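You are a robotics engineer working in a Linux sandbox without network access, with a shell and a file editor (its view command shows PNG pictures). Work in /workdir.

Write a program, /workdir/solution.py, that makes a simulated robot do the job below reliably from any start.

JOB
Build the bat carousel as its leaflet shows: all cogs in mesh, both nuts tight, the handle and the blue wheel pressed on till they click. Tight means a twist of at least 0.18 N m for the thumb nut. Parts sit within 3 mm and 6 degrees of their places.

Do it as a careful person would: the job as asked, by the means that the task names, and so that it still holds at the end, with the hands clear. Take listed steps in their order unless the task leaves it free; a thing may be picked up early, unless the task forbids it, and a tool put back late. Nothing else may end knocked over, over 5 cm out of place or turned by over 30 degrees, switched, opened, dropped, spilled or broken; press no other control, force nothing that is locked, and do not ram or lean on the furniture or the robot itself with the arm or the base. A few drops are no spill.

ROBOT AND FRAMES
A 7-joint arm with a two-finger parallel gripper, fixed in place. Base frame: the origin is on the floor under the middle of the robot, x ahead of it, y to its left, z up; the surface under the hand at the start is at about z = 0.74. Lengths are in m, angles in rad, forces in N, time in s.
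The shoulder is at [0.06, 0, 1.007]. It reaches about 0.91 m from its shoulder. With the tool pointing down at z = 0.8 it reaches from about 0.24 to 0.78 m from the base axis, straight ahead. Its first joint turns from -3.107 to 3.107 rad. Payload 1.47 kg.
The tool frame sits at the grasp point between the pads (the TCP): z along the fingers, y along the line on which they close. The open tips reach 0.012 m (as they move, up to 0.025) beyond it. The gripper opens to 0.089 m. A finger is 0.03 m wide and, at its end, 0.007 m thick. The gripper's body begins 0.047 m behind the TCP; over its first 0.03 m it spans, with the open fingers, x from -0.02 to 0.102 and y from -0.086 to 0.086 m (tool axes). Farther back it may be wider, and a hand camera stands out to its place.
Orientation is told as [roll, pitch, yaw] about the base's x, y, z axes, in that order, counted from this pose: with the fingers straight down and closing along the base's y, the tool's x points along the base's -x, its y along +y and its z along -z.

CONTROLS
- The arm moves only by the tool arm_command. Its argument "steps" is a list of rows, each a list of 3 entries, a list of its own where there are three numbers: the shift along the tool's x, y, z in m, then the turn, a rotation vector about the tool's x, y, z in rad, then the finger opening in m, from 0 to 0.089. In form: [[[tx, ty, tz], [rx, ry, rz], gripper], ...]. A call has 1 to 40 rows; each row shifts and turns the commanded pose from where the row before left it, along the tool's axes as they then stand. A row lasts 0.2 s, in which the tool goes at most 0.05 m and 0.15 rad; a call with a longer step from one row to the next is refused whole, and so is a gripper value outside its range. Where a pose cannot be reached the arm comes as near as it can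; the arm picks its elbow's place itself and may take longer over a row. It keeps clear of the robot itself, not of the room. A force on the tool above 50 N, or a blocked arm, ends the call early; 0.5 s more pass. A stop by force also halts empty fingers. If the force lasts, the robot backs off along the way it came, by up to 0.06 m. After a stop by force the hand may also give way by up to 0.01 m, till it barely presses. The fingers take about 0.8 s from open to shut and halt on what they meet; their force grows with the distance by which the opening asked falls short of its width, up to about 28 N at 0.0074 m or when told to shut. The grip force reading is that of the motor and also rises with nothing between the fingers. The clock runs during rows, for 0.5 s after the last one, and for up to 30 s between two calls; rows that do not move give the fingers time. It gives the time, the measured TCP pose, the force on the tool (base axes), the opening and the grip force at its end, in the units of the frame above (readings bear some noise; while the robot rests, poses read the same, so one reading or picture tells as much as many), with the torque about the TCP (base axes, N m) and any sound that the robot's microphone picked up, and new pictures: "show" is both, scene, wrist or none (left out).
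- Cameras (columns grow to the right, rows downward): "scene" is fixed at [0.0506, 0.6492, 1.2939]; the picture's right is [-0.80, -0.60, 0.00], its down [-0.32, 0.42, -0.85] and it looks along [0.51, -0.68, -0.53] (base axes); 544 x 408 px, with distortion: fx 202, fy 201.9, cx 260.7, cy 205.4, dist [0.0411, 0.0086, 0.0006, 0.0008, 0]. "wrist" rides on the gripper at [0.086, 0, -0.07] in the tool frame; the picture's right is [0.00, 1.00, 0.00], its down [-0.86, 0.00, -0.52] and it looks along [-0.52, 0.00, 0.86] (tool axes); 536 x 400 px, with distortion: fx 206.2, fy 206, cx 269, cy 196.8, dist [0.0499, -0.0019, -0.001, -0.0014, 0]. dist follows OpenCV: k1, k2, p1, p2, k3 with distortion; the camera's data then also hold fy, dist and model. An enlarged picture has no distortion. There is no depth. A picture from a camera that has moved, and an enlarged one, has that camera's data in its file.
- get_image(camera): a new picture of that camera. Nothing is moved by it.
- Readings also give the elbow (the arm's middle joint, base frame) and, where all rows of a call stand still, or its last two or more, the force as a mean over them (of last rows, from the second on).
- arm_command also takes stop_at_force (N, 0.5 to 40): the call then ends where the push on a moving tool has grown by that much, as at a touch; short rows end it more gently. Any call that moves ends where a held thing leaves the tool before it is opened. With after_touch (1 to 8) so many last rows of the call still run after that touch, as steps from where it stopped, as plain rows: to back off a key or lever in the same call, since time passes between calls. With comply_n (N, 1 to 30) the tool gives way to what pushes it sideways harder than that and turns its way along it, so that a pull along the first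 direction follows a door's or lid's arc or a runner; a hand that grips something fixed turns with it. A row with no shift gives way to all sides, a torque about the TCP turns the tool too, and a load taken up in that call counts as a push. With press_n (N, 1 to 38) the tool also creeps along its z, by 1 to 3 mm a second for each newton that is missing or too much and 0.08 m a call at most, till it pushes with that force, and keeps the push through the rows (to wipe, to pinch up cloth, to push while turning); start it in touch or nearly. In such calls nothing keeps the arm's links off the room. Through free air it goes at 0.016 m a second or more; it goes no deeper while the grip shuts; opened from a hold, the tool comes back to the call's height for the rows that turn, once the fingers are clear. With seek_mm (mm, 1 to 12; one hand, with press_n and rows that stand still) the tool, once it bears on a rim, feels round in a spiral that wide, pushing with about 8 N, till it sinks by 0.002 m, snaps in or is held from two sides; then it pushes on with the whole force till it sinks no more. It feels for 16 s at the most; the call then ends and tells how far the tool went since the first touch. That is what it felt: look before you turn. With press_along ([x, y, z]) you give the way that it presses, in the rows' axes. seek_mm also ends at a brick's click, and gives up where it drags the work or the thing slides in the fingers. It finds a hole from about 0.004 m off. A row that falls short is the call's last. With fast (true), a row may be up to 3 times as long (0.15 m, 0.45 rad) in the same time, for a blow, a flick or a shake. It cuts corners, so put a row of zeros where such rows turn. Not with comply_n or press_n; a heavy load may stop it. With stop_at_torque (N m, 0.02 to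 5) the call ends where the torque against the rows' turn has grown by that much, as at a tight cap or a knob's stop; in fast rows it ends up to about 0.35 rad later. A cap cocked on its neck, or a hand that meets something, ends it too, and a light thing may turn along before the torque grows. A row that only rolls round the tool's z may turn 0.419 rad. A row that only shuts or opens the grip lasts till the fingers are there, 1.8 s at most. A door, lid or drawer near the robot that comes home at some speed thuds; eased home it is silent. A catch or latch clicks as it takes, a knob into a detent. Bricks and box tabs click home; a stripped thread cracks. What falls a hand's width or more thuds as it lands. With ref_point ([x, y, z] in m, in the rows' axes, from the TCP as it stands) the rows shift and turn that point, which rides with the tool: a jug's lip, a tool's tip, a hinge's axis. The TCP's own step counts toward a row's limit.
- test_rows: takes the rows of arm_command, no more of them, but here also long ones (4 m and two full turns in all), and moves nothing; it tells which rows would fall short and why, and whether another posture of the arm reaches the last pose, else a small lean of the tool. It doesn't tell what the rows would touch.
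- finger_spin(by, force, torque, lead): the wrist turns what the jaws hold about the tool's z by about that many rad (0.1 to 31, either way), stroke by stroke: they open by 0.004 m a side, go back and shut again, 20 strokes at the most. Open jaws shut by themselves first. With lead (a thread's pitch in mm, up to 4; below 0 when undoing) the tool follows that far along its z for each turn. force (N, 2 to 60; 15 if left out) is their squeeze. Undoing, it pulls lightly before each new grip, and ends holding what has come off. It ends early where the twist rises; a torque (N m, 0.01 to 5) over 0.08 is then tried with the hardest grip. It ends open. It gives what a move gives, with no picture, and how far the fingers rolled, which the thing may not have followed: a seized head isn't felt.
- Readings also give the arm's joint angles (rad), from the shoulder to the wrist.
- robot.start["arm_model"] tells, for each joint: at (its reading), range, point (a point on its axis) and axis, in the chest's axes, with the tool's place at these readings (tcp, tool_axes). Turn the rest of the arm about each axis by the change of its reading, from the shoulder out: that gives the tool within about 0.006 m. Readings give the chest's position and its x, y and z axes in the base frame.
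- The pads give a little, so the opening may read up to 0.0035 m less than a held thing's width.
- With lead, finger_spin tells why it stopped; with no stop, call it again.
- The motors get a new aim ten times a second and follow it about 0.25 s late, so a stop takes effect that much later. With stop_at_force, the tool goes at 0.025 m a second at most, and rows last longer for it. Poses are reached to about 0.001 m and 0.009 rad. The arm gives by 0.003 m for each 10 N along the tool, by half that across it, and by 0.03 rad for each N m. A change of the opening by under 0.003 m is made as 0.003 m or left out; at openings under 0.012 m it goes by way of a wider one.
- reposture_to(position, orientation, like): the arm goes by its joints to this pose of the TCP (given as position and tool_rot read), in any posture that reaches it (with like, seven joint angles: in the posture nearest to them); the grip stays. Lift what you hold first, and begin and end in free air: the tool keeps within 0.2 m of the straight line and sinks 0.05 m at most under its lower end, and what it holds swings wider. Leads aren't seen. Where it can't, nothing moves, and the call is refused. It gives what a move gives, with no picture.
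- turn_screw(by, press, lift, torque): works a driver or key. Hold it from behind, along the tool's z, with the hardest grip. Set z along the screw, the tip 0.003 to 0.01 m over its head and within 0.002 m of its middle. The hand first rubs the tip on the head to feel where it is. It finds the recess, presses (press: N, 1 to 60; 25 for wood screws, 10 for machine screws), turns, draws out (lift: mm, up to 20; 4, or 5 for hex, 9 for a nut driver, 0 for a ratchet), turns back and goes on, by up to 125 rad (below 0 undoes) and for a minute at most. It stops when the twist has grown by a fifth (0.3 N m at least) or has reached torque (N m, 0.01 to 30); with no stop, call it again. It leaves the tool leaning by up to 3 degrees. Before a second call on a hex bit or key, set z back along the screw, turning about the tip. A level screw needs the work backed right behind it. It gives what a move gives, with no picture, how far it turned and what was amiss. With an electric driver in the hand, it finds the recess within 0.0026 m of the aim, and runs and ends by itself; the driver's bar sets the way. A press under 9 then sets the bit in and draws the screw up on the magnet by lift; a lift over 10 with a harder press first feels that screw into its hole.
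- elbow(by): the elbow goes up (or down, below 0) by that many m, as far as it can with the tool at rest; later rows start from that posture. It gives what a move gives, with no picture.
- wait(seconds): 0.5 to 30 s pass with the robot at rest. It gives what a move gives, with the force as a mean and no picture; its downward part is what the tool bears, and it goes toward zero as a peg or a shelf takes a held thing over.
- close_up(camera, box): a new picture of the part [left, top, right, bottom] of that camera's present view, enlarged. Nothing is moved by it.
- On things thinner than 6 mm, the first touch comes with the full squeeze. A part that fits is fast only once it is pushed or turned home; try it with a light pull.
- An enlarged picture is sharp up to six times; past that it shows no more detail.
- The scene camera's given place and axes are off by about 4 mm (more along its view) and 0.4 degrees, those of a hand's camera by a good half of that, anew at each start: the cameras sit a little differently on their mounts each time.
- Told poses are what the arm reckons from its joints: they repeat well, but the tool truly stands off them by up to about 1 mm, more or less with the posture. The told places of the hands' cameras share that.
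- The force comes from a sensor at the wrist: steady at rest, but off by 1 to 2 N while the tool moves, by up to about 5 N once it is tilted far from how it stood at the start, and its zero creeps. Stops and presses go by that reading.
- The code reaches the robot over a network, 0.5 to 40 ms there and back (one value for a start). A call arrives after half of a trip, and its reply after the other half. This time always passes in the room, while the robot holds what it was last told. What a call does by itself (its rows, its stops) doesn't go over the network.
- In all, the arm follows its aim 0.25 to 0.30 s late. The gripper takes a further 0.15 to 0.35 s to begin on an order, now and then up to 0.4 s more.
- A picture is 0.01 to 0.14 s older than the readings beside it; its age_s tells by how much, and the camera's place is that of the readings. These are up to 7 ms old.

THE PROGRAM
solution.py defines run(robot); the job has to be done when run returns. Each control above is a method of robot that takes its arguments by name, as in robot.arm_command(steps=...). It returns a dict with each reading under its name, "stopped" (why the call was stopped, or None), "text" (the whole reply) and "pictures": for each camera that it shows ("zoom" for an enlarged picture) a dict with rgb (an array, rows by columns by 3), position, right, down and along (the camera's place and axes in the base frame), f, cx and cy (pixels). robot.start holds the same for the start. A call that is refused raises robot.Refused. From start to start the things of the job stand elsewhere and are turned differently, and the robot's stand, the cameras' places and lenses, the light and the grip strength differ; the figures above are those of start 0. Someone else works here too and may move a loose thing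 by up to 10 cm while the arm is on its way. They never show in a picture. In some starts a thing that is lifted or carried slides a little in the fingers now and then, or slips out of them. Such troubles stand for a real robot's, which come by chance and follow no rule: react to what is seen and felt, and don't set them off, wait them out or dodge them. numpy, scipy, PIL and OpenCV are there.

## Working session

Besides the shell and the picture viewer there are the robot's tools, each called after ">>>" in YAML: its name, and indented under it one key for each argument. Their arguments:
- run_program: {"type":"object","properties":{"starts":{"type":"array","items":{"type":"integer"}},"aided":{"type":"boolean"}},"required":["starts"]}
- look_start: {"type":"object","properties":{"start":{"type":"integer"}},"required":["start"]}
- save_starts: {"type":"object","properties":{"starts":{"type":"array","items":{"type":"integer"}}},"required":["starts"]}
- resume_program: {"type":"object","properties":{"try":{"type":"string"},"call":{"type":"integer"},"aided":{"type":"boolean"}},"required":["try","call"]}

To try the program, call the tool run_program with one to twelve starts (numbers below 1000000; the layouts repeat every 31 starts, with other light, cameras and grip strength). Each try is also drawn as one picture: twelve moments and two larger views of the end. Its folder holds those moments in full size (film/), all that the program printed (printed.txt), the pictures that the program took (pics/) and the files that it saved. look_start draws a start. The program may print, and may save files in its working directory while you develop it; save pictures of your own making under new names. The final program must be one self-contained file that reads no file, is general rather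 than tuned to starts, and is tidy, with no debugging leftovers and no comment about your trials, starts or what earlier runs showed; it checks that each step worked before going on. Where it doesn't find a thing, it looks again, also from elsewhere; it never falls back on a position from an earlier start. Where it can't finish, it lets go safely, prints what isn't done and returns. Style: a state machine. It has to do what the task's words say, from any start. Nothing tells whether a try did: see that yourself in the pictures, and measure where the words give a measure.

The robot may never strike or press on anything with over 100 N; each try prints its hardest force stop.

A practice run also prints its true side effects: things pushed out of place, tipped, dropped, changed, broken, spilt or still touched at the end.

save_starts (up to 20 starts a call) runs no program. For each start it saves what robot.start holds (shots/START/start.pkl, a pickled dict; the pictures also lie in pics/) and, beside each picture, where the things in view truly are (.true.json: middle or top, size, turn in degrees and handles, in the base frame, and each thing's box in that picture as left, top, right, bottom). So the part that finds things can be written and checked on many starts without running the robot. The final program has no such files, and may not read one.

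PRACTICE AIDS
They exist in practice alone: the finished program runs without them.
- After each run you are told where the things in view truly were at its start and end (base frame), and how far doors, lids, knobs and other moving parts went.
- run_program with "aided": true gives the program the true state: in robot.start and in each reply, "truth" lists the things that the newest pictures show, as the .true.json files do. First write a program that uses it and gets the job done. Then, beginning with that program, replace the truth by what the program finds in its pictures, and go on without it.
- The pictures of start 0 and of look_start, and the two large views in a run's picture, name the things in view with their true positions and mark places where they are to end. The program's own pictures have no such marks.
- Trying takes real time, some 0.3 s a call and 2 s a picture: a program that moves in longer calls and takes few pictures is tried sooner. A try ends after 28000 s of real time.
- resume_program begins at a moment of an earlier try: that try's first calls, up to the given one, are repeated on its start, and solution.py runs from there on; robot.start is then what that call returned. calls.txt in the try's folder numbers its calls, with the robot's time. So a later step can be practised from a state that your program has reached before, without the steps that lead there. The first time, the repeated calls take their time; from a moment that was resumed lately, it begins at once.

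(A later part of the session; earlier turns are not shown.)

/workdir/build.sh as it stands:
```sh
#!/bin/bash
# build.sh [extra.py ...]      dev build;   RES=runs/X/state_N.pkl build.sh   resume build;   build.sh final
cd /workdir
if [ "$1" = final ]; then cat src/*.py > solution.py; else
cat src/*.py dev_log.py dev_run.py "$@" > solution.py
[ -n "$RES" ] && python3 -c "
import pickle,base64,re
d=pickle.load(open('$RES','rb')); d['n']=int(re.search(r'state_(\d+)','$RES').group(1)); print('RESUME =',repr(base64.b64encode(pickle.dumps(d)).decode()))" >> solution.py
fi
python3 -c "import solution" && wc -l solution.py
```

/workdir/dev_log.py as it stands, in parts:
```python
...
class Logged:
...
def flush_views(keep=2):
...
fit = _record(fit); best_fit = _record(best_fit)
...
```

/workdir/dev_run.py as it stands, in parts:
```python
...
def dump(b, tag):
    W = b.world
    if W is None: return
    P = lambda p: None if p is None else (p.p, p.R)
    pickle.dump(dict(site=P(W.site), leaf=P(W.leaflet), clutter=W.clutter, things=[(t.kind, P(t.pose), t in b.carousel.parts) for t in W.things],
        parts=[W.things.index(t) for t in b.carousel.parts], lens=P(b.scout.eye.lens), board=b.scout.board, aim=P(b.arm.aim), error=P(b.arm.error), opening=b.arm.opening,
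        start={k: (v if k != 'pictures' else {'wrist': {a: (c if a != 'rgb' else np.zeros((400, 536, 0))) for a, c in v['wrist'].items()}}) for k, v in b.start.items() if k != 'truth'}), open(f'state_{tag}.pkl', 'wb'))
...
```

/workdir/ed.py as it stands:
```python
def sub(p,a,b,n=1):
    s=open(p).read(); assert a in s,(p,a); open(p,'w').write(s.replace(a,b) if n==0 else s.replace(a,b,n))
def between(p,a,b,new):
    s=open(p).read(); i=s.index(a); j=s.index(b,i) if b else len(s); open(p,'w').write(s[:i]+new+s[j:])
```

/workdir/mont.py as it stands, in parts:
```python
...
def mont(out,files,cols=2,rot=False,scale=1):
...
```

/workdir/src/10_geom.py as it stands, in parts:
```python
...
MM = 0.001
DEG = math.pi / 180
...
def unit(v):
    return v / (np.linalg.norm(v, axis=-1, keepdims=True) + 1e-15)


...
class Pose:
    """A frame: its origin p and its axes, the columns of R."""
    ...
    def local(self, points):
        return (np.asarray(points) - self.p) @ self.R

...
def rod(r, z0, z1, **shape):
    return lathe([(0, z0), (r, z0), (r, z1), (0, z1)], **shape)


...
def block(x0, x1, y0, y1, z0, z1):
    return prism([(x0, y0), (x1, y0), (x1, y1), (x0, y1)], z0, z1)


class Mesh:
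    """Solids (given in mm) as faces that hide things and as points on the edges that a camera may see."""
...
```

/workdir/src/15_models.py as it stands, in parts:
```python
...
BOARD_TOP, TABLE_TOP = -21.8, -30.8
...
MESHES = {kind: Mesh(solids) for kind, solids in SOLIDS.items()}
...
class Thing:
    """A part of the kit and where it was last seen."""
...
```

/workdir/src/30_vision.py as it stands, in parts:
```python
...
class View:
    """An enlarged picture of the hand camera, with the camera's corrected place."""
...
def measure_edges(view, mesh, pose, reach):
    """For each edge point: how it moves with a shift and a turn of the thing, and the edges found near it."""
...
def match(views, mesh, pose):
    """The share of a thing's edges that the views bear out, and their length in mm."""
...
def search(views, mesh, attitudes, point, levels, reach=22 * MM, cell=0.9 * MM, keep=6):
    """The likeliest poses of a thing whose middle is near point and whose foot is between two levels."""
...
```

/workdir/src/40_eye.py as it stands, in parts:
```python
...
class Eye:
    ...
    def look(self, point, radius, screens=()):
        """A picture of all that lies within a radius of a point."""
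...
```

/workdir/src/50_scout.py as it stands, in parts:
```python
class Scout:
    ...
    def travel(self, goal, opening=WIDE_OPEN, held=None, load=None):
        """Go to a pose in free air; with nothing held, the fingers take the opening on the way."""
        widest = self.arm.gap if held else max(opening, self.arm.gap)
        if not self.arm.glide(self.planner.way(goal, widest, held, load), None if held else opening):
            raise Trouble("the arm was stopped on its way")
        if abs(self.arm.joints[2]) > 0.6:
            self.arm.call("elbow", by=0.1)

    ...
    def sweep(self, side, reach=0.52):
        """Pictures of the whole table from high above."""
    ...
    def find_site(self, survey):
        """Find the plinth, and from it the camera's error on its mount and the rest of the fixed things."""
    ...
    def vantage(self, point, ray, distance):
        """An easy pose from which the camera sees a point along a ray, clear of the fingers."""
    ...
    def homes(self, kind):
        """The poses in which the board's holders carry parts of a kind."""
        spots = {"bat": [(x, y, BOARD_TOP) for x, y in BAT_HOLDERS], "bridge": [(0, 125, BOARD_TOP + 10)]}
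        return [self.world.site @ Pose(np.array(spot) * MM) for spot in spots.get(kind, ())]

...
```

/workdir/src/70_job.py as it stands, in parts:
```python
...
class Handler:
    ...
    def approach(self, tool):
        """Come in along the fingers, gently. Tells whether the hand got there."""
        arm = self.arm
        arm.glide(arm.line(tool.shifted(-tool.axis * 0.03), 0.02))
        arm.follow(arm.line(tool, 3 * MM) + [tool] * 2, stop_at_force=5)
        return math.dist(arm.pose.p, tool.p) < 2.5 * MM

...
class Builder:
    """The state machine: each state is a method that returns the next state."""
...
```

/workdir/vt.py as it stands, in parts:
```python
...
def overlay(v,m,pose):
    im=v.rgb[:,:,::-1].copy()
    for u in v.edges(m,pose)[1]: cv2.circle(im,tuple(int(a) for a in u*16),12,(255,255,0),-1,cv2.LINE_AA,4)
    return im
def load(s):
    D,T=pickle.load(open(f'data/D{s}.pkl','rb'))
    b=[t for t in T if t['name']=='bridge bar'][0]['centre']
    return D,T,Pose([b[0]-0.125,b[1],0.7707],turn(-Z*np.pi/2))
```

```bash
cd /workdir; cat > lg.py <<'EOF'
import sys,re,glob
# lg.py run [from [to]] [-c]  (-c: no call lines); run = 024_start1 or 023
a=[x for x in sys.argv[1:] if x!='-c']; L=open((glob.glob(f'runs/{a[0]}/log.txt') or glob.glob(f'runs/{a[0]}*/log.txt'))[0]).read().split('\n'); on=len(a)<2
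for l in L:
    if not on and re.search(a[1],l): on=True
    elif on and len(a)>2 and re.search(a[2],l): break
    if not on or re.match(r'(position|tool_rot|joint|elbow|chest|time_s|force|mean force|wrist_torque|finger_gap|grip_force)',l): continue
    if '-c' in sys.argv and l.startswith('   #') and not re.search('stopped|heard|reach|REFUS|seek',l): continue
    l=re.sub('the force on the tool changed by.*?asked','FORCE',l); l=re.sub('; the commanded pose now[^|]*','',l); l=re.sub(r'press_along: \[.*?\], ','',l); l=re.sub(r' j \[.*?\]','',l)
    l=l.replace('the tool went since the first touch:','went').replace('stop_at_force','saf').replace('steps: ','n').replace('stopped in row','stop@')
    l=re.sub(r'\s+',' ',l)
    if '-c' in sys.argv: l=re.sub(r'sum: \[.*?\], ','',l)
    print(l[:240])
EOF
python3 lg.py 024_start12 'choose.*white' -c | head -40; echo ======; python3 lg.py 024_start1 'press wheel' -c | sed -n '8,90p'
```

```text
== choose (call 118) white cog direct=True w16 open30 cost 0.60 lean 0->0 tip [0. 0. 9.4] cpu 1.1
== pick white cog (after call 118)
 shown white cog [-39.7 -105.9 -30.8] tilt 0.3 head 109.1 0.85/297 pic 120 true [0, -1, 0] tilt 0 yaw -36
grip kept [-0.47 0.01 0. ] [-0.4 0.25 -0.37]
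 shown white cog [-40.1 -105.9 18.8] tilt 0.8 head 109.4 0.73/179 pic 126 true [0, -1, 1] tilt 1 yaw -37
== put_on white cog (after call 126)
grip kept [-0.09 -0.06 0.02] [0.13 0.15 0.25]
 NOT shown white cog [-18.2 0.5 46.6] tilt 0.3 head 126.2 0.67/179 pic 128 true [1, 0, 1] tilt 1 yaw -36
TROUBLE the white cog isn't seen in the fingers
== recover white cog (after call 128)
 #131 arm {n36, saf: 2, g: 3.9} -> [0.4185, 0.3515, 0.7735] F [-0.2, 0.0, 0.6] gap 0.016 stop@ 33: FORCE
 left 4.2
== find white cog (after call 134)
 shown white cog [-280.8 -124.2 -30.9] tilt 0.0 head 89.8 0.76/632 pic 141 true [1, -1, 0] tilt 0 yaw 0
== choose (call 141) white cog direct=True w16 open30 cost 0.56 lean 0->0 tip [0. 0. 9.4] cpu 0.0
== pick white cog (after call 141)
 shown white cog [-280.8 -124.2 -30.9] tilt 0.2 head 89.9 0.81/298 pic 143 true [1, -1, 0] tilt 0 yaw -0
grip kept [-0.31 0.03 0.04] [-0.04 0.36 -0.35]
 NOT shown white cog [-280.9 -124.0 19.3] tilt 0.4 head 90.2 0.77/174 pic 149 true [0, -1, 0] tilt 0 yaw -0
TROUBLE the white cog isn't seen in the fingers
== recover white cog (after call 149)
 #152 arm {n36, saf: 2, g: 3.9} -> [0.4175, 0.35, 0.774] F [0.0, 0.2, 0.2] gap 0.016 stop@ 32: FORCE
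 left 4.61
== find white cog (after call 155)
 shown white cog [-279.0 -125.4 -31.0] tilt 0.0 head 89.8 0.75/633 pic 162 true [1, -1, 1] tilt 0 yaw -0
== choose (call 162) white cog direct=True w16 open30 cost 0.62 lean 0->0 tip [0. 0. 9.4] cpu 0.0
== pick white cog (after call 162)
 shown white cog [-279.1 -125.1 -31.0] tilt 0.2 head 89.8 0.82/297 pic 164 true [1, -1, 1] tilt 0 yaw -0
grip kept [0.01 0.02 0.02] [ 0.18 -0.25 0. ]
 shown white cog [-279.2 -125.6 19.3] tilt 0.7 head 89.8 0.79/157 pic 170 true [1, -1, 0] tilt 0 yaw -0
== put_on white cog (after call 170)
grip kept [-0.05 0.01 0.01] [-0.07 0.33 0.04]
 NOT shown white cog [-18.1 -0.5 47.3] tilt 0.2 head 125.9 0.68/157 pic 172 true [1, -1, 0] tilt 1 yaw -0
TROUBLE the white cog isn't seen in the fingers
== recover white cog (after call 172)
 #175 arm {n36, saf: 2, g: 3.9} -> [0.4172, 0.3506, 0.7739] F [-0.1, -0.2, 0.1] gap 0.0152 stop@ 32: FORCE
 left 4.97
== find white cog (after call 178)
 shown white cog [-279.6 -125.4 -30.9] tilt 0.0 head 88.9 0.76/632 pic 185 true [1, 0, 1] tilt 0 yaw 36
== choose (call 185) white cog direct=True w16 open30 cost 0.60 lean 0->0 tip [0. 0. 9.4] cpu 0.0
======
 tip z 90.21
 shown wheel [57.0 0.0 51.6] tilt 0.3 head -47.1 0.83/333 pic 373 true [1, 1, 1] tilt 0 yaw 0
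== choose (call 373) bat direct=True w6 open20 cost 0.69 lean 0->0 tip [ 0. 0. 18.] cpu 1.2
== pick bat (after call 373)
 shown bat [159.1 150.0 -22.6] tilt 0.2 head -0.3 0.71/111 pic 375 true [0, 1, 2] tilt 0 yaw 0
grip kept [-0.68 -0.16 -0. ] [ 0.33 -1.6 -0.25]
 shown bat [158.3 150.4 27.0] tilt 1.7 head 0.0 0.54/122 pic 381 true [0, 1, 1] tilt 0 yaw 0
== put_on bat (after call 381)
grip kept [-0.35 0.31 -0.01] [-0.42 0.25 -0.43]
 shown bat [36.2 5.7 117.6] tilt 0.7 head 73.2 0.61/116 pic 383 true [1, 1, 1] tilt 1 yaw 0
site change [0.75 0.34 0.02] 0.04 [ 0.57 502.07]
base change [-0.71 -0.31 -0.01] -0.1 [ 0.81 375.12]
 #388 arm {n16, saf: 4, g: 0.0} -> [0.5512, 0.0338, 0.9016] F [-0.1, 0.5, 0.3] gap 0.006 stop@ 7: FORCE
 left 11.18
 #389 arm {n2, press_n: 8, seek_mm: 3, g: 0.0} -> [0.5515, 0.0356, 0.8979] F [-0.2, 0.6, -0.1] gap 0.006 went [-0.0014, 0.0017, -0.0039]
 #390 arm {n10, saf: 4, g: 0.0} -> [0.5518, 0.0359, 0.889] F [-0.3, 0.2, 0.5] gap 0.006 stop@ 9: FORCE
 left -1.42
== check bat (after call 392)
base change [-0.47 -0.54 0.01] -3.02 [ 0.78 353.91]
 shown bat [35.6 6.2 75.8] tilt 1.5 head 71.4 0.76/121 pic 394 true [1, -1, 2] tilt 4 yaw 1
== choose (call 394) bat direct=True w6 open20 cost 0.72 lean 0->0 tip [ 0. 0. 19.2] cpu 0.0
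== pick bat (after call 394)
 shown bat [225.3 149.4 -22.9] tilt 0.1 head -0.1 0.74/122 pic 396 true [0, 1, 2] tilt 0 yaw 0
grip kept [-0.57 -0.01 -0. ] [-0.6 -1.43 0.15]
 shown bat [224.1 149.8 27.0] tilt 1.6 head -0.2 0.55/133 pic 402 true [1, 0, 2] tilt 0 yaw 0
== put_on bat (after call 402)
grip kept [-0.05 0.16 0.01] [-0.01 -0.06 0.2 ]
 shown bat [74.6 12.7 118.0] tilt 0.6 head 129.4 0.52/130 pic 404 true [1, 2, 2] tilt 1 yaw 1
site change [-0.01 -0.02 0.01] -0.09 [ 0.61 292.25]
base change [ 0.28 -0.09 -0.05] 0.16 [ 0.77 337.4 ]
 #409 arm {n16, saf: 4, g: 0.0} -> [0.5582, -0.0046, 0.9021] F [-0.1, 0.3, 0.4] gap 0.006 stop@ 8: FORCE
 left 10.27
 #410 arm {n2, press_n: 8, seek_mm: 3, g: 0.0} -> [0.5578, -0.006, 0.9014] F [0.9, -0.4, 8.6] gap 0.006 went [-0.0014, -0.0021, -0.0004]
 #411 arm {n12, saf: 4, g: 0.0} -> [0.5584, -0.0066, 0.9013] F [0.0, 0.1, 0.3] gap 0.006 stop@ 5: FORCE
 left 9.47
grip kept [0.01 0. 0. ] [ 0.08 -0.32 0.12]
 shown bat [74.2 13.4 118.2] tilt 0.6 head 129.8 0.52/134 pic 414 true [2, 2, 2] tilt 2 yaw 0
site change [0.04 0.19 0. ] -0.0 [ 0.65 291.31]
base change [ 0.96 -0.99 -0.02] 3.8 [2.6000e-01 3.3983e+02]
 #419 arm {n16, saf: 4, g: 0.0} -> [0.56, -0.0041, 0.9016] F [0.2, 0.1, 0.5] gap 0.006 stop@ 8: FORCE
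 left 9.89
 #420 arm {n2, press_n: 8, seek_mm: 3, g: 0.0} -> [0.5615, -0.002, 0.9017] F [0.3, -1.3, 8.1] gap 0.006 went [0.0007, 0.0022, 0.0002]
 #421 arm {n12, saf: 4, g: 0.0} -> [0.5623, -0.0025, 0.9014] F [-0.3, 0.5, 0.4] gap 0.006 stop@ 5: FORCE
 left 9.7
grip kept [-0.02 0.05 0. ] [-0.02 -0.26 0.01]
 shown bat [74.8 15.3 117.8] tilt 0.6 head 133.7 0.53/129 pic 424 true [1, 2, 2] tilt 2 yaw 1
site change [0.03 0.04 0. ] -0.01 [ 0.65 284.94]
base change [-1.03 1.41 -0.01] -2.79 [ 0.74 334.56]
 #429 arm {n16, saf: 4, g: 0.0} -> [0.5571, -0.0034, 0.902] F [0.1, 0.4, 0.4] gap 0.006 stop@ 8: FORCE
 left 10.43
 #430 arm {n2, press_n: 8, seek_mm: 3, g: 0.0} -> [0.558, -0.006, 0.9012] F [1.0, -0.3, 6.8] gap 0.006 went [-0.0013, -0.0021, -0.0002]
 #431 arm {n12, saf: 4, g: 0.0} -> [0.559, -0.0063, 0.9013] F [-0.2, 0.5, 0.4] gap 0.006 stop@ 4: FORCE
 left 9.72
grip kept [-0.1 -0.16 0. ] [ 0.51 0.32 -0.07]
 shown bat [73.3 12.8 116.9] tilt 0.4 head 131.2 0.54/131 pic 434 true [1, 2, 2] tilt 2 yaw 0
site change [-0.29 0.09 0. ] -0.02 [ 0.66 287.53]
base change [ 0.01 -0.03 -0.02] 0.58 [ 0.72 335.76]
 #439 arm {n16, saf: 4, g: 0.0} -> [0.5585, -0.0032, 0.9019] F [0.2, 0.3, 0.5] gap 0.006 stop@ 8: FORCE
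 left 10.28
 #440 arm {n2, press_n: 8, seek_mm: 3, g: 0.0} -> [0.5596, -0.0015, 0.9017] F [0.9, -0.8, 6.7] gap 0.006 went [-0.0003, 0.0022, 0.0001]
 #441 arm {n12, saf: 4, g: 0.0} -> [0.5589, -0.0015, 0.9018] F [0.2, 0.2, 0.8] gap 0.006 stop@ 4: FORCE
 left 10.18
grip kept [-0.01 0.1 0. ] [-0.6 0.02 0.34]
 shown bat [73.0 12.2 117.2] tilt 0.5 head 131.2 0.52/132 pic 444 true [1, 2, 2] tilt 2 yaw 1
site change [-0.14 0.03 0. ] 0.01 [ 0.65 289.15]
base change [ 0.01 0.03 -0.02] 0.31 [ 0.72 335.71]
 #449 arm {n16, saf: 4, g: 0.0} -> [0.5582, -0.0028, 0.9018] F [0.1, 0.3, 0.3] gap 0.006 stop@ 8: FORCE
 left 10.32
 #450 arm {n2, press_n: 8, seek_mm: 3, g: 0.0} -> [0.5598, -0.0015, 0.9015] F [0.3, -1.1, 7.9] gap 0.006 went [0.0006, 0.0018, 0.0]
 #451 arm {n12, saf: 4, g: 0.0} -> [0.5602, -0.0014, 0.9016] F [0.0, 0.3, 0.3] gap 0.006 stop@ 5: FORCE
 left 10.12
grip kept [-0.19 0.04 -0. ] [-0.05 0.68 -0.05]
 shown bat [73.1 14.0 117.0] tilt 0.5 head 131.9 0.54/127 pic 454 true [1, 2, 2] tilt 2 yaw 0
site change [0.15 0.22 0. ] 0.01 [ 0.66 288.71]
base change [ 0.02 0. -0.04] 0.6 [ 0.72 336.6 ]
 #459 arm {n16, saf: 4, g: 0.0} -> [0.5589, -0.0021, 0.9019] F [0.0, 0.2, 0.4] gap 0.006 stop@ 8: FORCE
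 left 10.07
 #460 arm {n2, press_n: 8, seek_mm: 3, g: 0.0} -> [0.5613, -0.0035, 0.9013] F [0.3, 0.1, 6.3] gap 0.006 went [0.001, -0.001, -0.0004]
 #461 arm {n11, saf: 4, g: 0.0} -> [0.5605, -0.0036, 0.9014] F [0.0, 0.4, 0.3] gap 0.006 stop@ 4: FORCE
 left 9.56
TROUBLE the bat doesn't go onto its seat
== recover bat (after call 462)
 #465 arm {n37, saf: 2, g: 0.0} -> [0.4195, 0.3528, 0.782] F [-0.1, 0.3, 0.0] gap 0.006 stop@ 35: FORCE
```

```bash
cd /workdir && cat mont.py; cd runs/024_start1 && python3 ../../mont.py /workdir/v/a.png 3 0 0.8 ov_0396.jpg ov_0402.jpg ov_0404.jpg ov_0406.jpg ov_0414.jpg ov_0394.jpg; ls ../../v | head -3
```

```text
import sys,cv2,numpy as np
def mont(out,files,cols=2,rot=False,scale=1):
    ims=[cv2.imread(f) if isinstance(f,str) else f for f in files]
    if rot: ims=[i[::-1,::-1] for i in ims]
    if scale!=1: ims=[cv2.resize(i,None,fx=scale,fy=scale,interpolation=cv2.INTER_CUBIC if scale>1 else cv2.INTER_AREA) for i in ims]
    h=max(i.shape[0] for i in ims); w=max(i.shape[1] for i in ims)
    rows=-(-len(ims)//cols)
    M=np.zeros((rows*h,cols*w,3),np.uint8)
    for k,i in enumerate(ims): M[k//cols*h:k//cols*h+i.shape[0],k%cols*w:k%cols*w+i.shape[1]]=i
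    cv2.imwrite(out,M)
if __name__=='__main__':
    mont(sys.argv[1],sys.argv[5:],int(sys.argv[2]),int(sys.argv[3]),float(sys.argv[4]))
a.png
b.png
c.png
```

View /workdir/v/a.png

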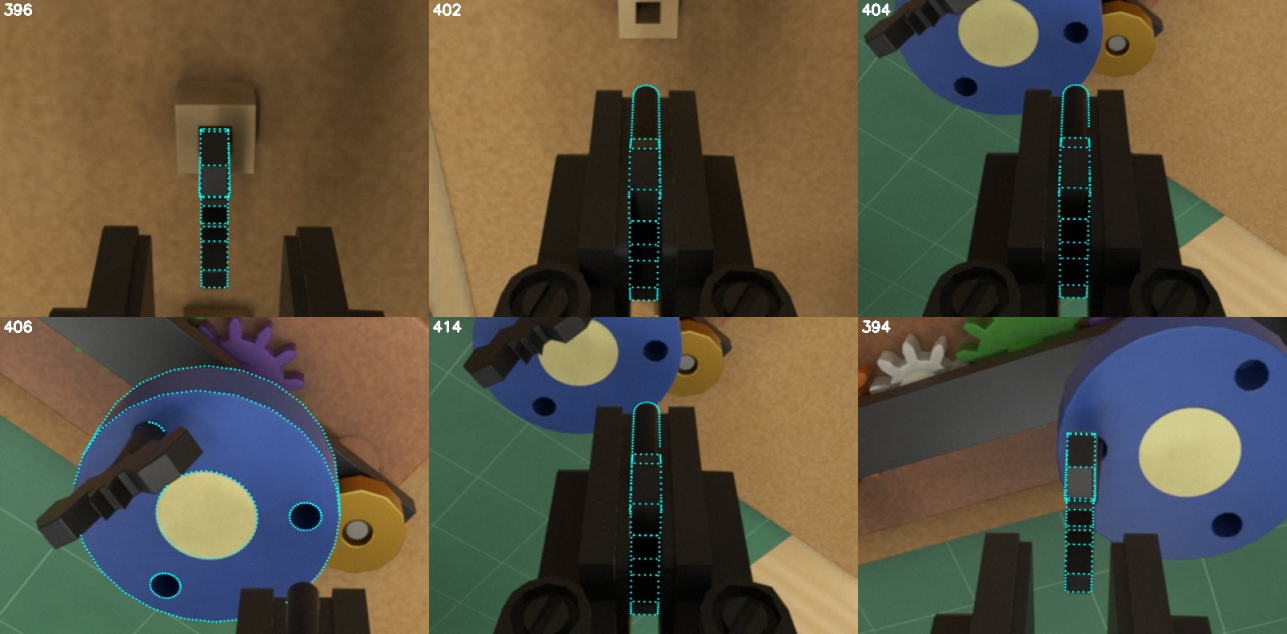

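```bash
cd /workdir && python3 - <<'EOF'
import json,glob
f=sorted(glob.glob('shots/1/pics/*true.json'))
print(f)
d=json.load(open(f[0]))
d=d if isinstance(d,list) else d.get('things',d)
seen=set()
for g in f:
    d=json.load(open(g)); d=d if isinstance(d,list) else d.get('things',d)
    for t in d:
        if t['name'] not in seen: seen.add(t['name']); print({k:v for k,v in t.items() if k!='box'})
EOF
cat vt.py | head -40; ls runs/024_start1/pics | head; grep -h "shown bat" runs/024*/log.txt | awk '{print $5,$9,$10,$11,$12,$13,$14,$15,$16,$17,$18}' | head -0; for s in 3 4 5 9 10 11; do python3 lg.py 024_start$s 'press wheel' -c | grep -E 'left|seek|put_on' | sed 's/.*went/went/' | cut -c1-60 | tr '\n' ';'; echo; done
```

```text
['shots/1/pics/000_scene.true.json', 'shots/1/pics/000_wrist.true.json']
{'name': 'orange cog', 'centre': [0.755, 0.397, 0.779], 'size': [0.053, 0.053, 0.06], 'yaw': -137.0, 'tilt': 0, 'foot_top_z': [0.749, 0.809]}
{'name': 'white cog', 'centre': [0.402, 0.135, 0.751], 'size': [0.035, 0.034, 0.022], 'yaw': 93.0, 'tilt': 0, 'foot_top_z': [0.74, 0.762]}
{'name': 'green cog', 'centre': [0.527, 0.412, 0.757], 'size': [0.047, 0.047, 0.022], 'yaw': 172.0, 'tilt': 16, 'foot_top_z': [0.739, 0.775]}
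{'name': 'purple cog', 'centre': [0.721, 0.094, 0.779], 'size': [0.041, 0.041, 0.06], 'yaw': 147.0, 'tilt': 0, 'foot_top_z': [0.749, 0.809]}
{'name': 'spacer pillar', 'centre': [0.673, 0.355, 0.761], 'size': [0.018, 0.018, 0.025], 'yaw': -46.0, 'tilt': 0, 'foot_top_z': [0.749, 0.774]}
{'name': 'bridge bar', 'centre': [0.668, 0.07, 0.763], 'size': [0.24, 0.022, 0.008], 'yaw': -90.0, 'tilt': 0, 'foot_top_z': [0.759, 0.767]}
{'name': 'flying bat', 'centre': [0.693, -0.09, 0.772], 'size': [0.034, 0.006, 0.046], 'yaw': -90.0, 'tilt': 0, 'foot_top_z': [0.749, 0.795]}
{'name': 'thumb nut', 'centre': [0.458, -0.075, 0.75], 'size': [0.028, 0.028, 0.014], 'yaw': 100.0, 'tilt': 42, 'foot_top_z': [0.733, 0.768]}
{'name': 'winding handle', 'centre': [0.725, 0.018, 0.757], 'size': [0.038, 0.018, 0.03], 'yaw': -17.0, 'tilt': 90, 'foot_top_z': [0.746, 0.768]}
{'name': 'bat wheel', 'centre': [0.598, -0.21, 0.768], 'size': [0.058, 0.058, 0.038], 'yaw': -90.0, 'tilt': 0, 'foot_top_z': [0.749, 0.787]}
{'name': 'carousel plinth', 'centre': [0.543, 0.07, 0.782], 'size': [0.25, 0.1, 0.067], 'yaw': -90.0, 'tilt': 0, 'foot_top_z': [0.749, 0.816]}
{'name': 'bat carousel board', 'centre': [0.618, 0.07, 0.75], 'size': [0.66, 0.3, 0.021], 'yaw': -90.0, 'tilt': 0, 'foot_top_z': [0.74, 0.761]}
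import pickle,time,sys
from mont import mont
import glob
for f in sorted(glob.glob('src/*.py')): exec(compile(open(f).read(),f,'exec'))
np.set_printoptions(precision=2,suppress=True,linewidth=160)
STARTS=(0,1,3,4,7,8,11,13,22,24,25,26)
KIND={'spacer pillar':'spacer','bridge bar':'bridge','flying bat':'bat','thumb nut':'nut','winding handle':'handle','bat wheel':'wheel'}
def overlay(v,m,pose):
    im=v.rgb[:,:,::-1].copy()
    for u in v.edges(m,pose)[1]: cv2.circle(im,tuple(int(a) for a in u*16),12,(255,255,0),-1,cv2.LINE_AA,4)
    return im
def load(s):
    D,T=pickle.load(open(f'data/D{s}.pkl','rb'))
    b=[t for t in T if t['name']=='bridge bar'][0]['centre']
    return D,T,Pose([b[0]-0.125,b[1],0.7707],turn(-Z*np.pi/2))
000_scene.json
000_scene.png
000_wrist.json
000_wrist.png
004_zoom.json
004_zoom.png
005_zoom.json
005_zoom.png
008_zoom.json
008_zoom.png
== put_on bat (after call 389); left -0.61;== put_on bat (after call 408); left -0.04;== put_on bat (after call 427); left -0.77;
== put_on bat (after call 402); left -0.75;== put_on bat (after call 421); left -0.74;== put_on bat (after call 440); left -0.4;
== put_on bat (after call 404); left 11.47;went [-0.0007, -0.0015, -0.0122] | stop@ 2: it sank and bear; left -1.33;== put_on bat (after call 425); left -0.36;== put_on bat (after call 477); left -0.09;
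 #370 arm {n6, g: 0.0} -> [0.6931, -0.1909, 0.8419] F [-0.5,;== put_on bat (after call 387); left -0.55;== put_on bat (after call 406); left 11.42;went [-0.0016, 0.0003, -0.0117] | stop@ 2: it sank and bears; left -0.67;== put_on bat (after call 427); left -0.05;
== put_on bat (after call 383); left 10.67;went [-0.0015, -0.0018, -0.0117] | stop@ 2: it sank and bear; left -1.14;== put_on bat (after call 404); left -0.76;== put_on bat (after call 423); left 10.56;went [0.001, -0.0009, -0.0004]; left 9.96; left 10.87;went [-0.0012, -0.0018, -0.0002]; left 10.16; left 10.87;went [-0.0011, -0.0015, -0.0119] | stop@ 2: it sank and bear; left -1.74;
== put_on bat (after call 444); left 10.81;went [-0.0008, 0.0019, -0.0121] | stop@ 2: it sank and bears; left -1.69;== put_on bat (after call 465); left -0.69;== put_on bat (after call 515); left -0.56;
```

```bash
cd /workdir && cat > x_bat.py <<'EOF'
def run(robot):
    robot = LOG[0] = Logged(robot)
    b = Builder(robot); b.start = robot.start; s = b.scout
    sv = s.sweep(1); s.find_site(sv); W = s.world
    out = []
    for x in (160, 226):
        pt = W.site(np.array([x, 150, 8]) * MM)
        W.things = [Thing('bat', h) for h in s.homes('bat')] + [Thing('wheel', W.site @ Pose(np.array([260, 40, -22]) * MM))]
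        for ray in ((1, 0, -0.6), (1, 0.4, -0.8), (1, -0.4, -0.8), (0.3, 0.6, -1), (0.3, -0.6, -1), (0.2, 0, -1)):
            pose = None
            for dist in (0.19, 0.22, 0.26):
                pose = pose or s.vantage(pt, unit(np.array(ray, float)), dist)
            if pose is None: continue
            try: s.travel(pose)
            except Trouble: continue
            v = s.eye.look(pt, 0.03)
            out.append((x, dict(rgb=v.rgb, cam=(v.camera.p, v.camera.R), f=v.f, c=v.centre)))
    pickle.dump((out, (W.site.p, W.site.R)), open('bat.pkl', 'wb'))
    flush_views(0)
EOF
./build.sh x_bat.py
```

```text
2044 solution.py
```

>>> run_program:
  starts: [3]
  aided: true

```text
start 3: the program ran to its end; ended at 115 s after 64 calls; force stops 0; side effects: none; picture: runs/025_start3/film.png
truly, at the start (base frame, m): orange cog middle [0.645, 0.393, 0.779], turned 44.0 degrees; white cog middle [0.392, 0.025, 0.751], turned 135.0 degrees; green cog middle [0.45, 0.458, 0.751], turned 91.0 degrees; purple cog middle [0.683, 0.24, 0.779], turned 81.0 degrees; spacer pillar middle [0.753, 0.293, 0.761], turned -94.0 degrees; spacer pillar middle [0.747, 0.185, 0.761], turned 96.0 degrees; bridge bar middle [0.668, 0.07, 0.763], turned -90.0 degrees; flying bat middle [0.693, -0.09, 0.772], turned -90.0 degrees; flying bat middle [0.693, -0.156, 0.772], turned -90.0 degrees; flying bat middle [0.693, -0.222, 0.772], turned -90.0 degrees; thumb nut middle [0.313, -0.094, 0.747], turned 34.0 degrees; thumb nut middle [0.499, -0.149, 0.756], turned -147.0 degrees; winding handle middle [0.712, 0.071, 0.757], turned -90.0 degrees; bat wheel middle [0.595, -0.186, 0.768], turned -81.0 degrees; tea towel middle [0.548, -0.403, 0.76], its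 own corners [[0.541, -0.536, 0.741], [0.607, -0.421, 0.742], [0.491, -0.298, 0.741], [0.52, -0.488, 0.759]], 23% lying open
truly, at the end (base frame, m): white cog middle [0.392, 0.025, 0.751], turned 135.0 degrees; green cog middle [0.45, 0.458, 0.751], turned 91.0 degrees; purple cog middle [0.683, 0.24, 0.779], turned 81.0 degrees; spacer pillar middle [0.753, 0.293, 0.761], turned -94.0 degrees; spacer pillar middle [0.747, 0.185, 0.761], turned 96.0 degrees; bridge bar middle [0.668, 0.07, 0.763], turned -90.0 degrees; flying bat middle [0.693, -0.09, 0.772], turned -90.0 degrees; flying bat middle [0.693, -0.156, 0.772], turned -90.0 degrees; flying bat middle [0.693, -0.222, 0.772], turned -90.0 degrees; thumb nut middle [0.313, -0.094, 0.747], turned 34.0 degrees; thumb nut middle [0.499, -0.149, 0.756], turned -147.0 degrees; winding handle middle [0.712, 0.071, 0.757], turned -90.0 degrees; bat wheel middle [0.595, -0.186, 0.768], turned -81.0 degrees; tea towel middle [0.548, -0.403, 0.76], its own corners [[0.541, -0.536, 0.741], [0.607, -0.421, 0.742], [0.491, -0.298, 0.741], [0.52, -0.488, 0.759]], 23% lying open; bat carousel board middle [0.618, 0.07, 0.75], turned -90.0 degrees; bat carousel leaflet middle [0.893, 0.059, 0.873], turned -88.0 degrees
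```

```bash
cd /workdir && cat > t_bat.py <<'EOF'
from vt import *
def views_of(path):
    out, site = pickle.load(open(path, 'rb')); V = []
    for x, d in out:
        R = d['cam'][1]
        V.append((x, View(dict(right=R[:,0], down=R[:,1], along=R[:,2], position=d['cam'][0], f=d['f'], cx=d['c'][0], cy=d['c'][1], rgb=d['rgb']), Pose())))
    return V, Pose(*site)
if __name__ == '__main__':
    V, site = views_of(glob.glob('runs/025*/bat.pkl')[0]); ims = []
    for x in (160, 226):
        vs = [v for a, v in V if a == x]; home = site @ Pose(np.array([x, 150, BOARD_TOP]) * MM)
        p = fit(vs, MESHES['bat'], home); print(site.local(p.p) / MM, p.tilt / DEG, match(vs, MESHES['bat'], p), len(vs))
        if x == 160: ims += [overlay(v, MESHES['bat'], p) for v in vs]
    mont('v/a.png', ims, 3, False, 1)
EOF
python3 t_bat.py
```

```text
[159.33 151.14 -22.63] 0.8557877070549158 (np.float64(0.6098271199993808), np.float64(875.8578187318396)) 5
[224.84 151.48 -22.57] 1.054278377023377 (np.float64(0.6176092868791184), np.float64(889.8068351610341)) 5
```

View /workdir/v/a.png

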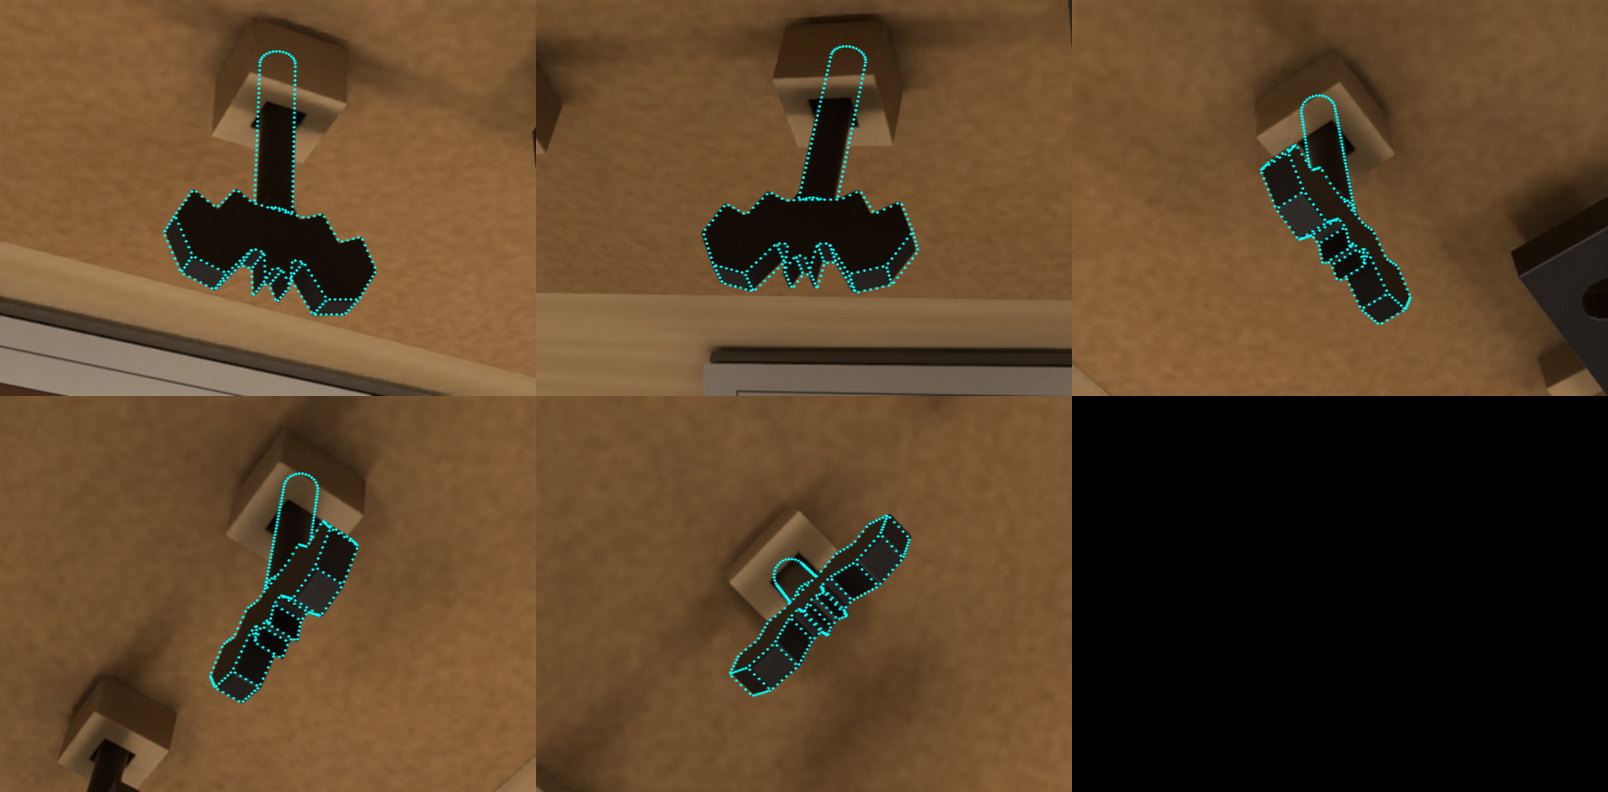

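```bash
cd /workdir && cat > t_bat2.py <<'EOF'
from t_bat import *
V, site = views_of(glob.glob('runs/025*/bat.pkl')[0])
def solids(half, t, r):
    half = [tuple(h) for h in half]
    outline = np.array(half + [(-x, z) for x, z in half[::-1]])
    core = np.c_[np.clip(outline[:, 0], -13, 13), np.full(len(outline), 38)]
    rings = ((core, t), (outline, t), (outline, -t), (core, -t))
    wings = np.array([np.c_[ring[:, 0], np.full(len(ring), y), ring[:, 1]] for ring, y in rings])
    return [wings, rod(r, 12, half[0][1])]
half = np.array([(4.5, 32.2), (7.4, 30.5), (10.35, 35), (14.2, 32.8), (16.8, 38.4), (13.65, 44.7), (8.2, 46.2), (4.2, 40.6), (2.35, 40.7), (2, 45.6), (0.7, 42.9)]) - [0, 0.8]
holder = Mesh([block(-8.5, 8.5, -8.5, 8.5, 0, 12)])
G = []
for x in (160, 226):
    vs = [v for a, v in V if a == x]; home = site @ Pose(np.array([x, 150, BOARD_TOP]) * MM)
    for v in vs: v.screens = [(MESHES['bat'], home)]
    h = fit(vs, holder, home, slack=(5, 5, 5, .05, .05, 3)); print('holder', site.local(h.p) / MM, match(vs, holder, h))
    for v in vs: v.screens = []
    G.append([vs, home])
P = np.r_[half.ravel(), 2.45, 3]
def mesh(P): return Mesh(solids(P[:-2].reshape(-1, 2), P[-2], P[-1]), 0.7)
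def score(P):
    m = mesh(P); s = 0
    for vs, p in G:
        _, _, off, st, w, size = map(np.concatenate, zip(*(measure_edges(v, m, p, 0.8 * MM) for v in vs)))
        s += (st * np.exp(-0.5 * (off / (0.25 * MM)) ** 2)).max(1) @ w / w.sum()
    return s / 2
for step in (0.4, 0.25, 0.15, 0.1):
    for g in G: g[1] = fit(g[0], mesh(P), g[1], (1.5, 0.8, 0.5), (3, 3, 0.01, 0.3, 0.3, 3))
    best = score(P)
    for k in range(len(P)):
        for d in (step, -step):
            while True:
                Q = P.copy(); Q[k] += d; s = score(Q)
                if s > best + 1e-4: P, best = Q, s
                else: break
    print(step, best, [(site.local(g[1].p) / MM, g[1].tilt / DEG) for g in G])
print(P[:-2].reshape(-1, 2).tolist(), P[-2:])
mont('v/a.png', [overlay(v, mesh(P), G[0][1]) for v in G[0][0][:2]], 2, False, 1.5)
EOF
time python3 t_bat2.py
```

```text
holder [159.29 150.59 -22.01] (np.float64(0.568829818948791), np.float64(380.4387010182724))
holder [225.03 150.82 -21.99] (np.float64(0.5821086916631631), np.float64(371.1591541474915))
0.4 0.6116864355735459 [(array([159.31, 150.77, -21.8 ]), 0.34797392112766606), (array([225.01, 150.92, -21.8 ]), 0.20589477053058777)]
0.25 0.6283127074251338 [(array([159.37, 150.64, -21.8 ]), 0.29646218635290994), (array([224.9 , 150.91, -21.8 ]), 0.24188823631912185)]
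0.15 0.6470296060979741 [(array([159.39, 150.59, -21.8 ]), 0.2716098877583954), (array([224.92, 150.93, -21.8 ]), 0.2763872554968875)]
0.1 0.6591687175793399 [(array([159.38, 150.38, -21.8 ]), 0.2710754787765311), (array([224.93, 150.81, -21.8 ]), 0.16178924142053794)]
[[4.049999999999999, 31.649999999999995], [7.35, 29.849999999999998], [10.1, 34.3], [14.2, 32.199999999999996], [16.650000000000002, 37.6], [13.5, 43.900000000000006], [8.2, 45.400000000000006], [4.05, 39.50000000000001], [2.3000000000000003, 39.900000000000006], [2.0, 44.650000000000006], [0.7999999999999999, 41.95]] [2.3 2.7]
real	0m3.478s
user	0m3.568s
sys	0m0.100s
```

View /workdir/v/a.png

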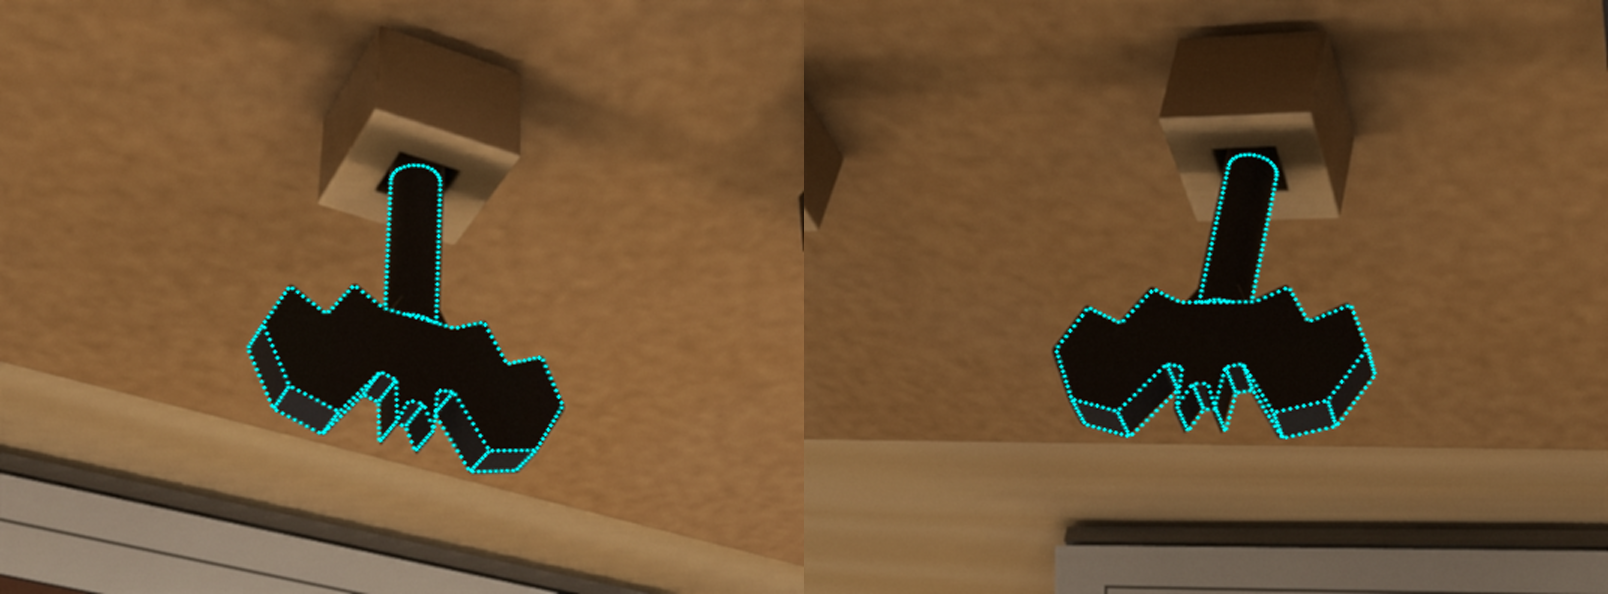

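```bash
cd /workdir && python3 - <<'EOF'
from ed import *
between('src/15_models.py', '    half = [(4.5, 32.2)', '\n\ndef handle_solids', '''    half = [(4.05, 31.6), (7.35, 29.8), (10.1, 34.3), (14.2, 32.15), (16.7, 37.6), (13.55, 43.95), (8.2, 45.45),
            (4.05, 39.55), (2.3, 39.9), (2, 44.7), (0.8, 42)]
    outline = np.array(half + [(-x, z) for x, z in half[::-1]])
    core = np.c_[np.clip(outline[:, 0], -13, 13), np.full(len(outline), 37.3)]
    rings = ((core, 2.35), (outline, 2.35), (outline, -2.35), (core, -2.35))
    wings = np.array([np.c_[ring[:, 0], np.full(len(ring), y), ring[:, 1]] for ring, y in rings])
    return [wings, rod(2.85, 0.1, 31.6)]
''')
EOF
for s in 4 6 8; do echo "--- $s"; grep -B4 "TROUBLE the arm was stopped" runs/024_start$s/log.txt | cut -c1-420; done; echo; echo --- 2;  python3 lg.py 024_start2 '== inspect' -c | head -30
```

```text
--- 4
grip kept [0.55 0.2  0.07] [-0.44 -0.12 -6.9 ]
  shown spacer [-276.8 148.1 27.5] tilt 0.6 head 94.9 0.70/117 pic 201 true [0, -1, 1] tilt 0 yaw 66
== put_on spacer (after call 201)
   #202 arm {steps: 11, sum: [-217.6, 16.8, -44.7], g: 5.9} -> [0.5512, 0.1337, 0.8667] F [-0.3, -0.3, 0.2] gap 0.0055 j [ 0.1  0.9 -0.9] stopped in row 7: the held thing left the tool; the commanded pose is now the measured one
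TROUBLE the arm was stopped on its way
--- 6
grip kept [-0.2  -0.34 -0.  ] [ 0.91 -0.9  -0.27]
  shown bat [226.4 151.1 28.4] tilt 3.2 head -0.2 0.58/120 pic 386 true [-1, 0, 0] tilt 2 yaw 0
== put_on bat (after call 386)
   #387 arm {steps: 17, sum: [-187.4, 105.5, -94.6], g: 0.0} -> [0.6268, -0.1023, 0.9464] F [-0.8, -1.1, -2.2] gap 0.0 j [-0.2  1.1  1.1] heard: thud | stopped in row 7: the held thing left the tool; the commanded pose is now the measured one
TROUBLE the arm was stopped on its way
--
grip kept [-0.39 -0.38 -0.  ] [ 0.07  2.7  -0.87]
  shown bat [-269.1 -103.0 23.3] tilt 93.2 head 152.1 0.70/54 pic 504 true [-1, -2, 1] tilt 90 yaw 179
== set_down bat (after call 504)
   #505 arm {steps: 5, sum: [0.1, 1.0, 28.6], g: 0.0} -> [0.4306, 0.3435, 0.7882] F [-0.2, -1.1, -2.3] gap 0.0 j [0.  0.7 1.2] stopped in row 4: the held thing left the tool; the commanded pose is now the measured one
TROUBLE the arm was stopped on its way
--- 8
grip kept [0.37 0.02 0.13] [-0.1   0.3   0.14]
  shown wheel [280.5 53.5 28.0] tilt 0.4 head 119.8 0.72/381 pic 349 true [-2, 0, 0] tilt 0 yaw -120
== put_on wheel (after call 349)
   #350 arm {steps: 12, sum: [-110.8, -201.5, -61.3], g: 45.5} -> [0.6147, -0.0903, 0.8903] F [0.2, 0.2, 0.1] gap 0.0451 j [-0.2  1.  -0.1] stopped in row 7: the held thing left the tool; the commanded pose is now the measured one
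TROUBLE the arm was stopped on its way

--- 2
```

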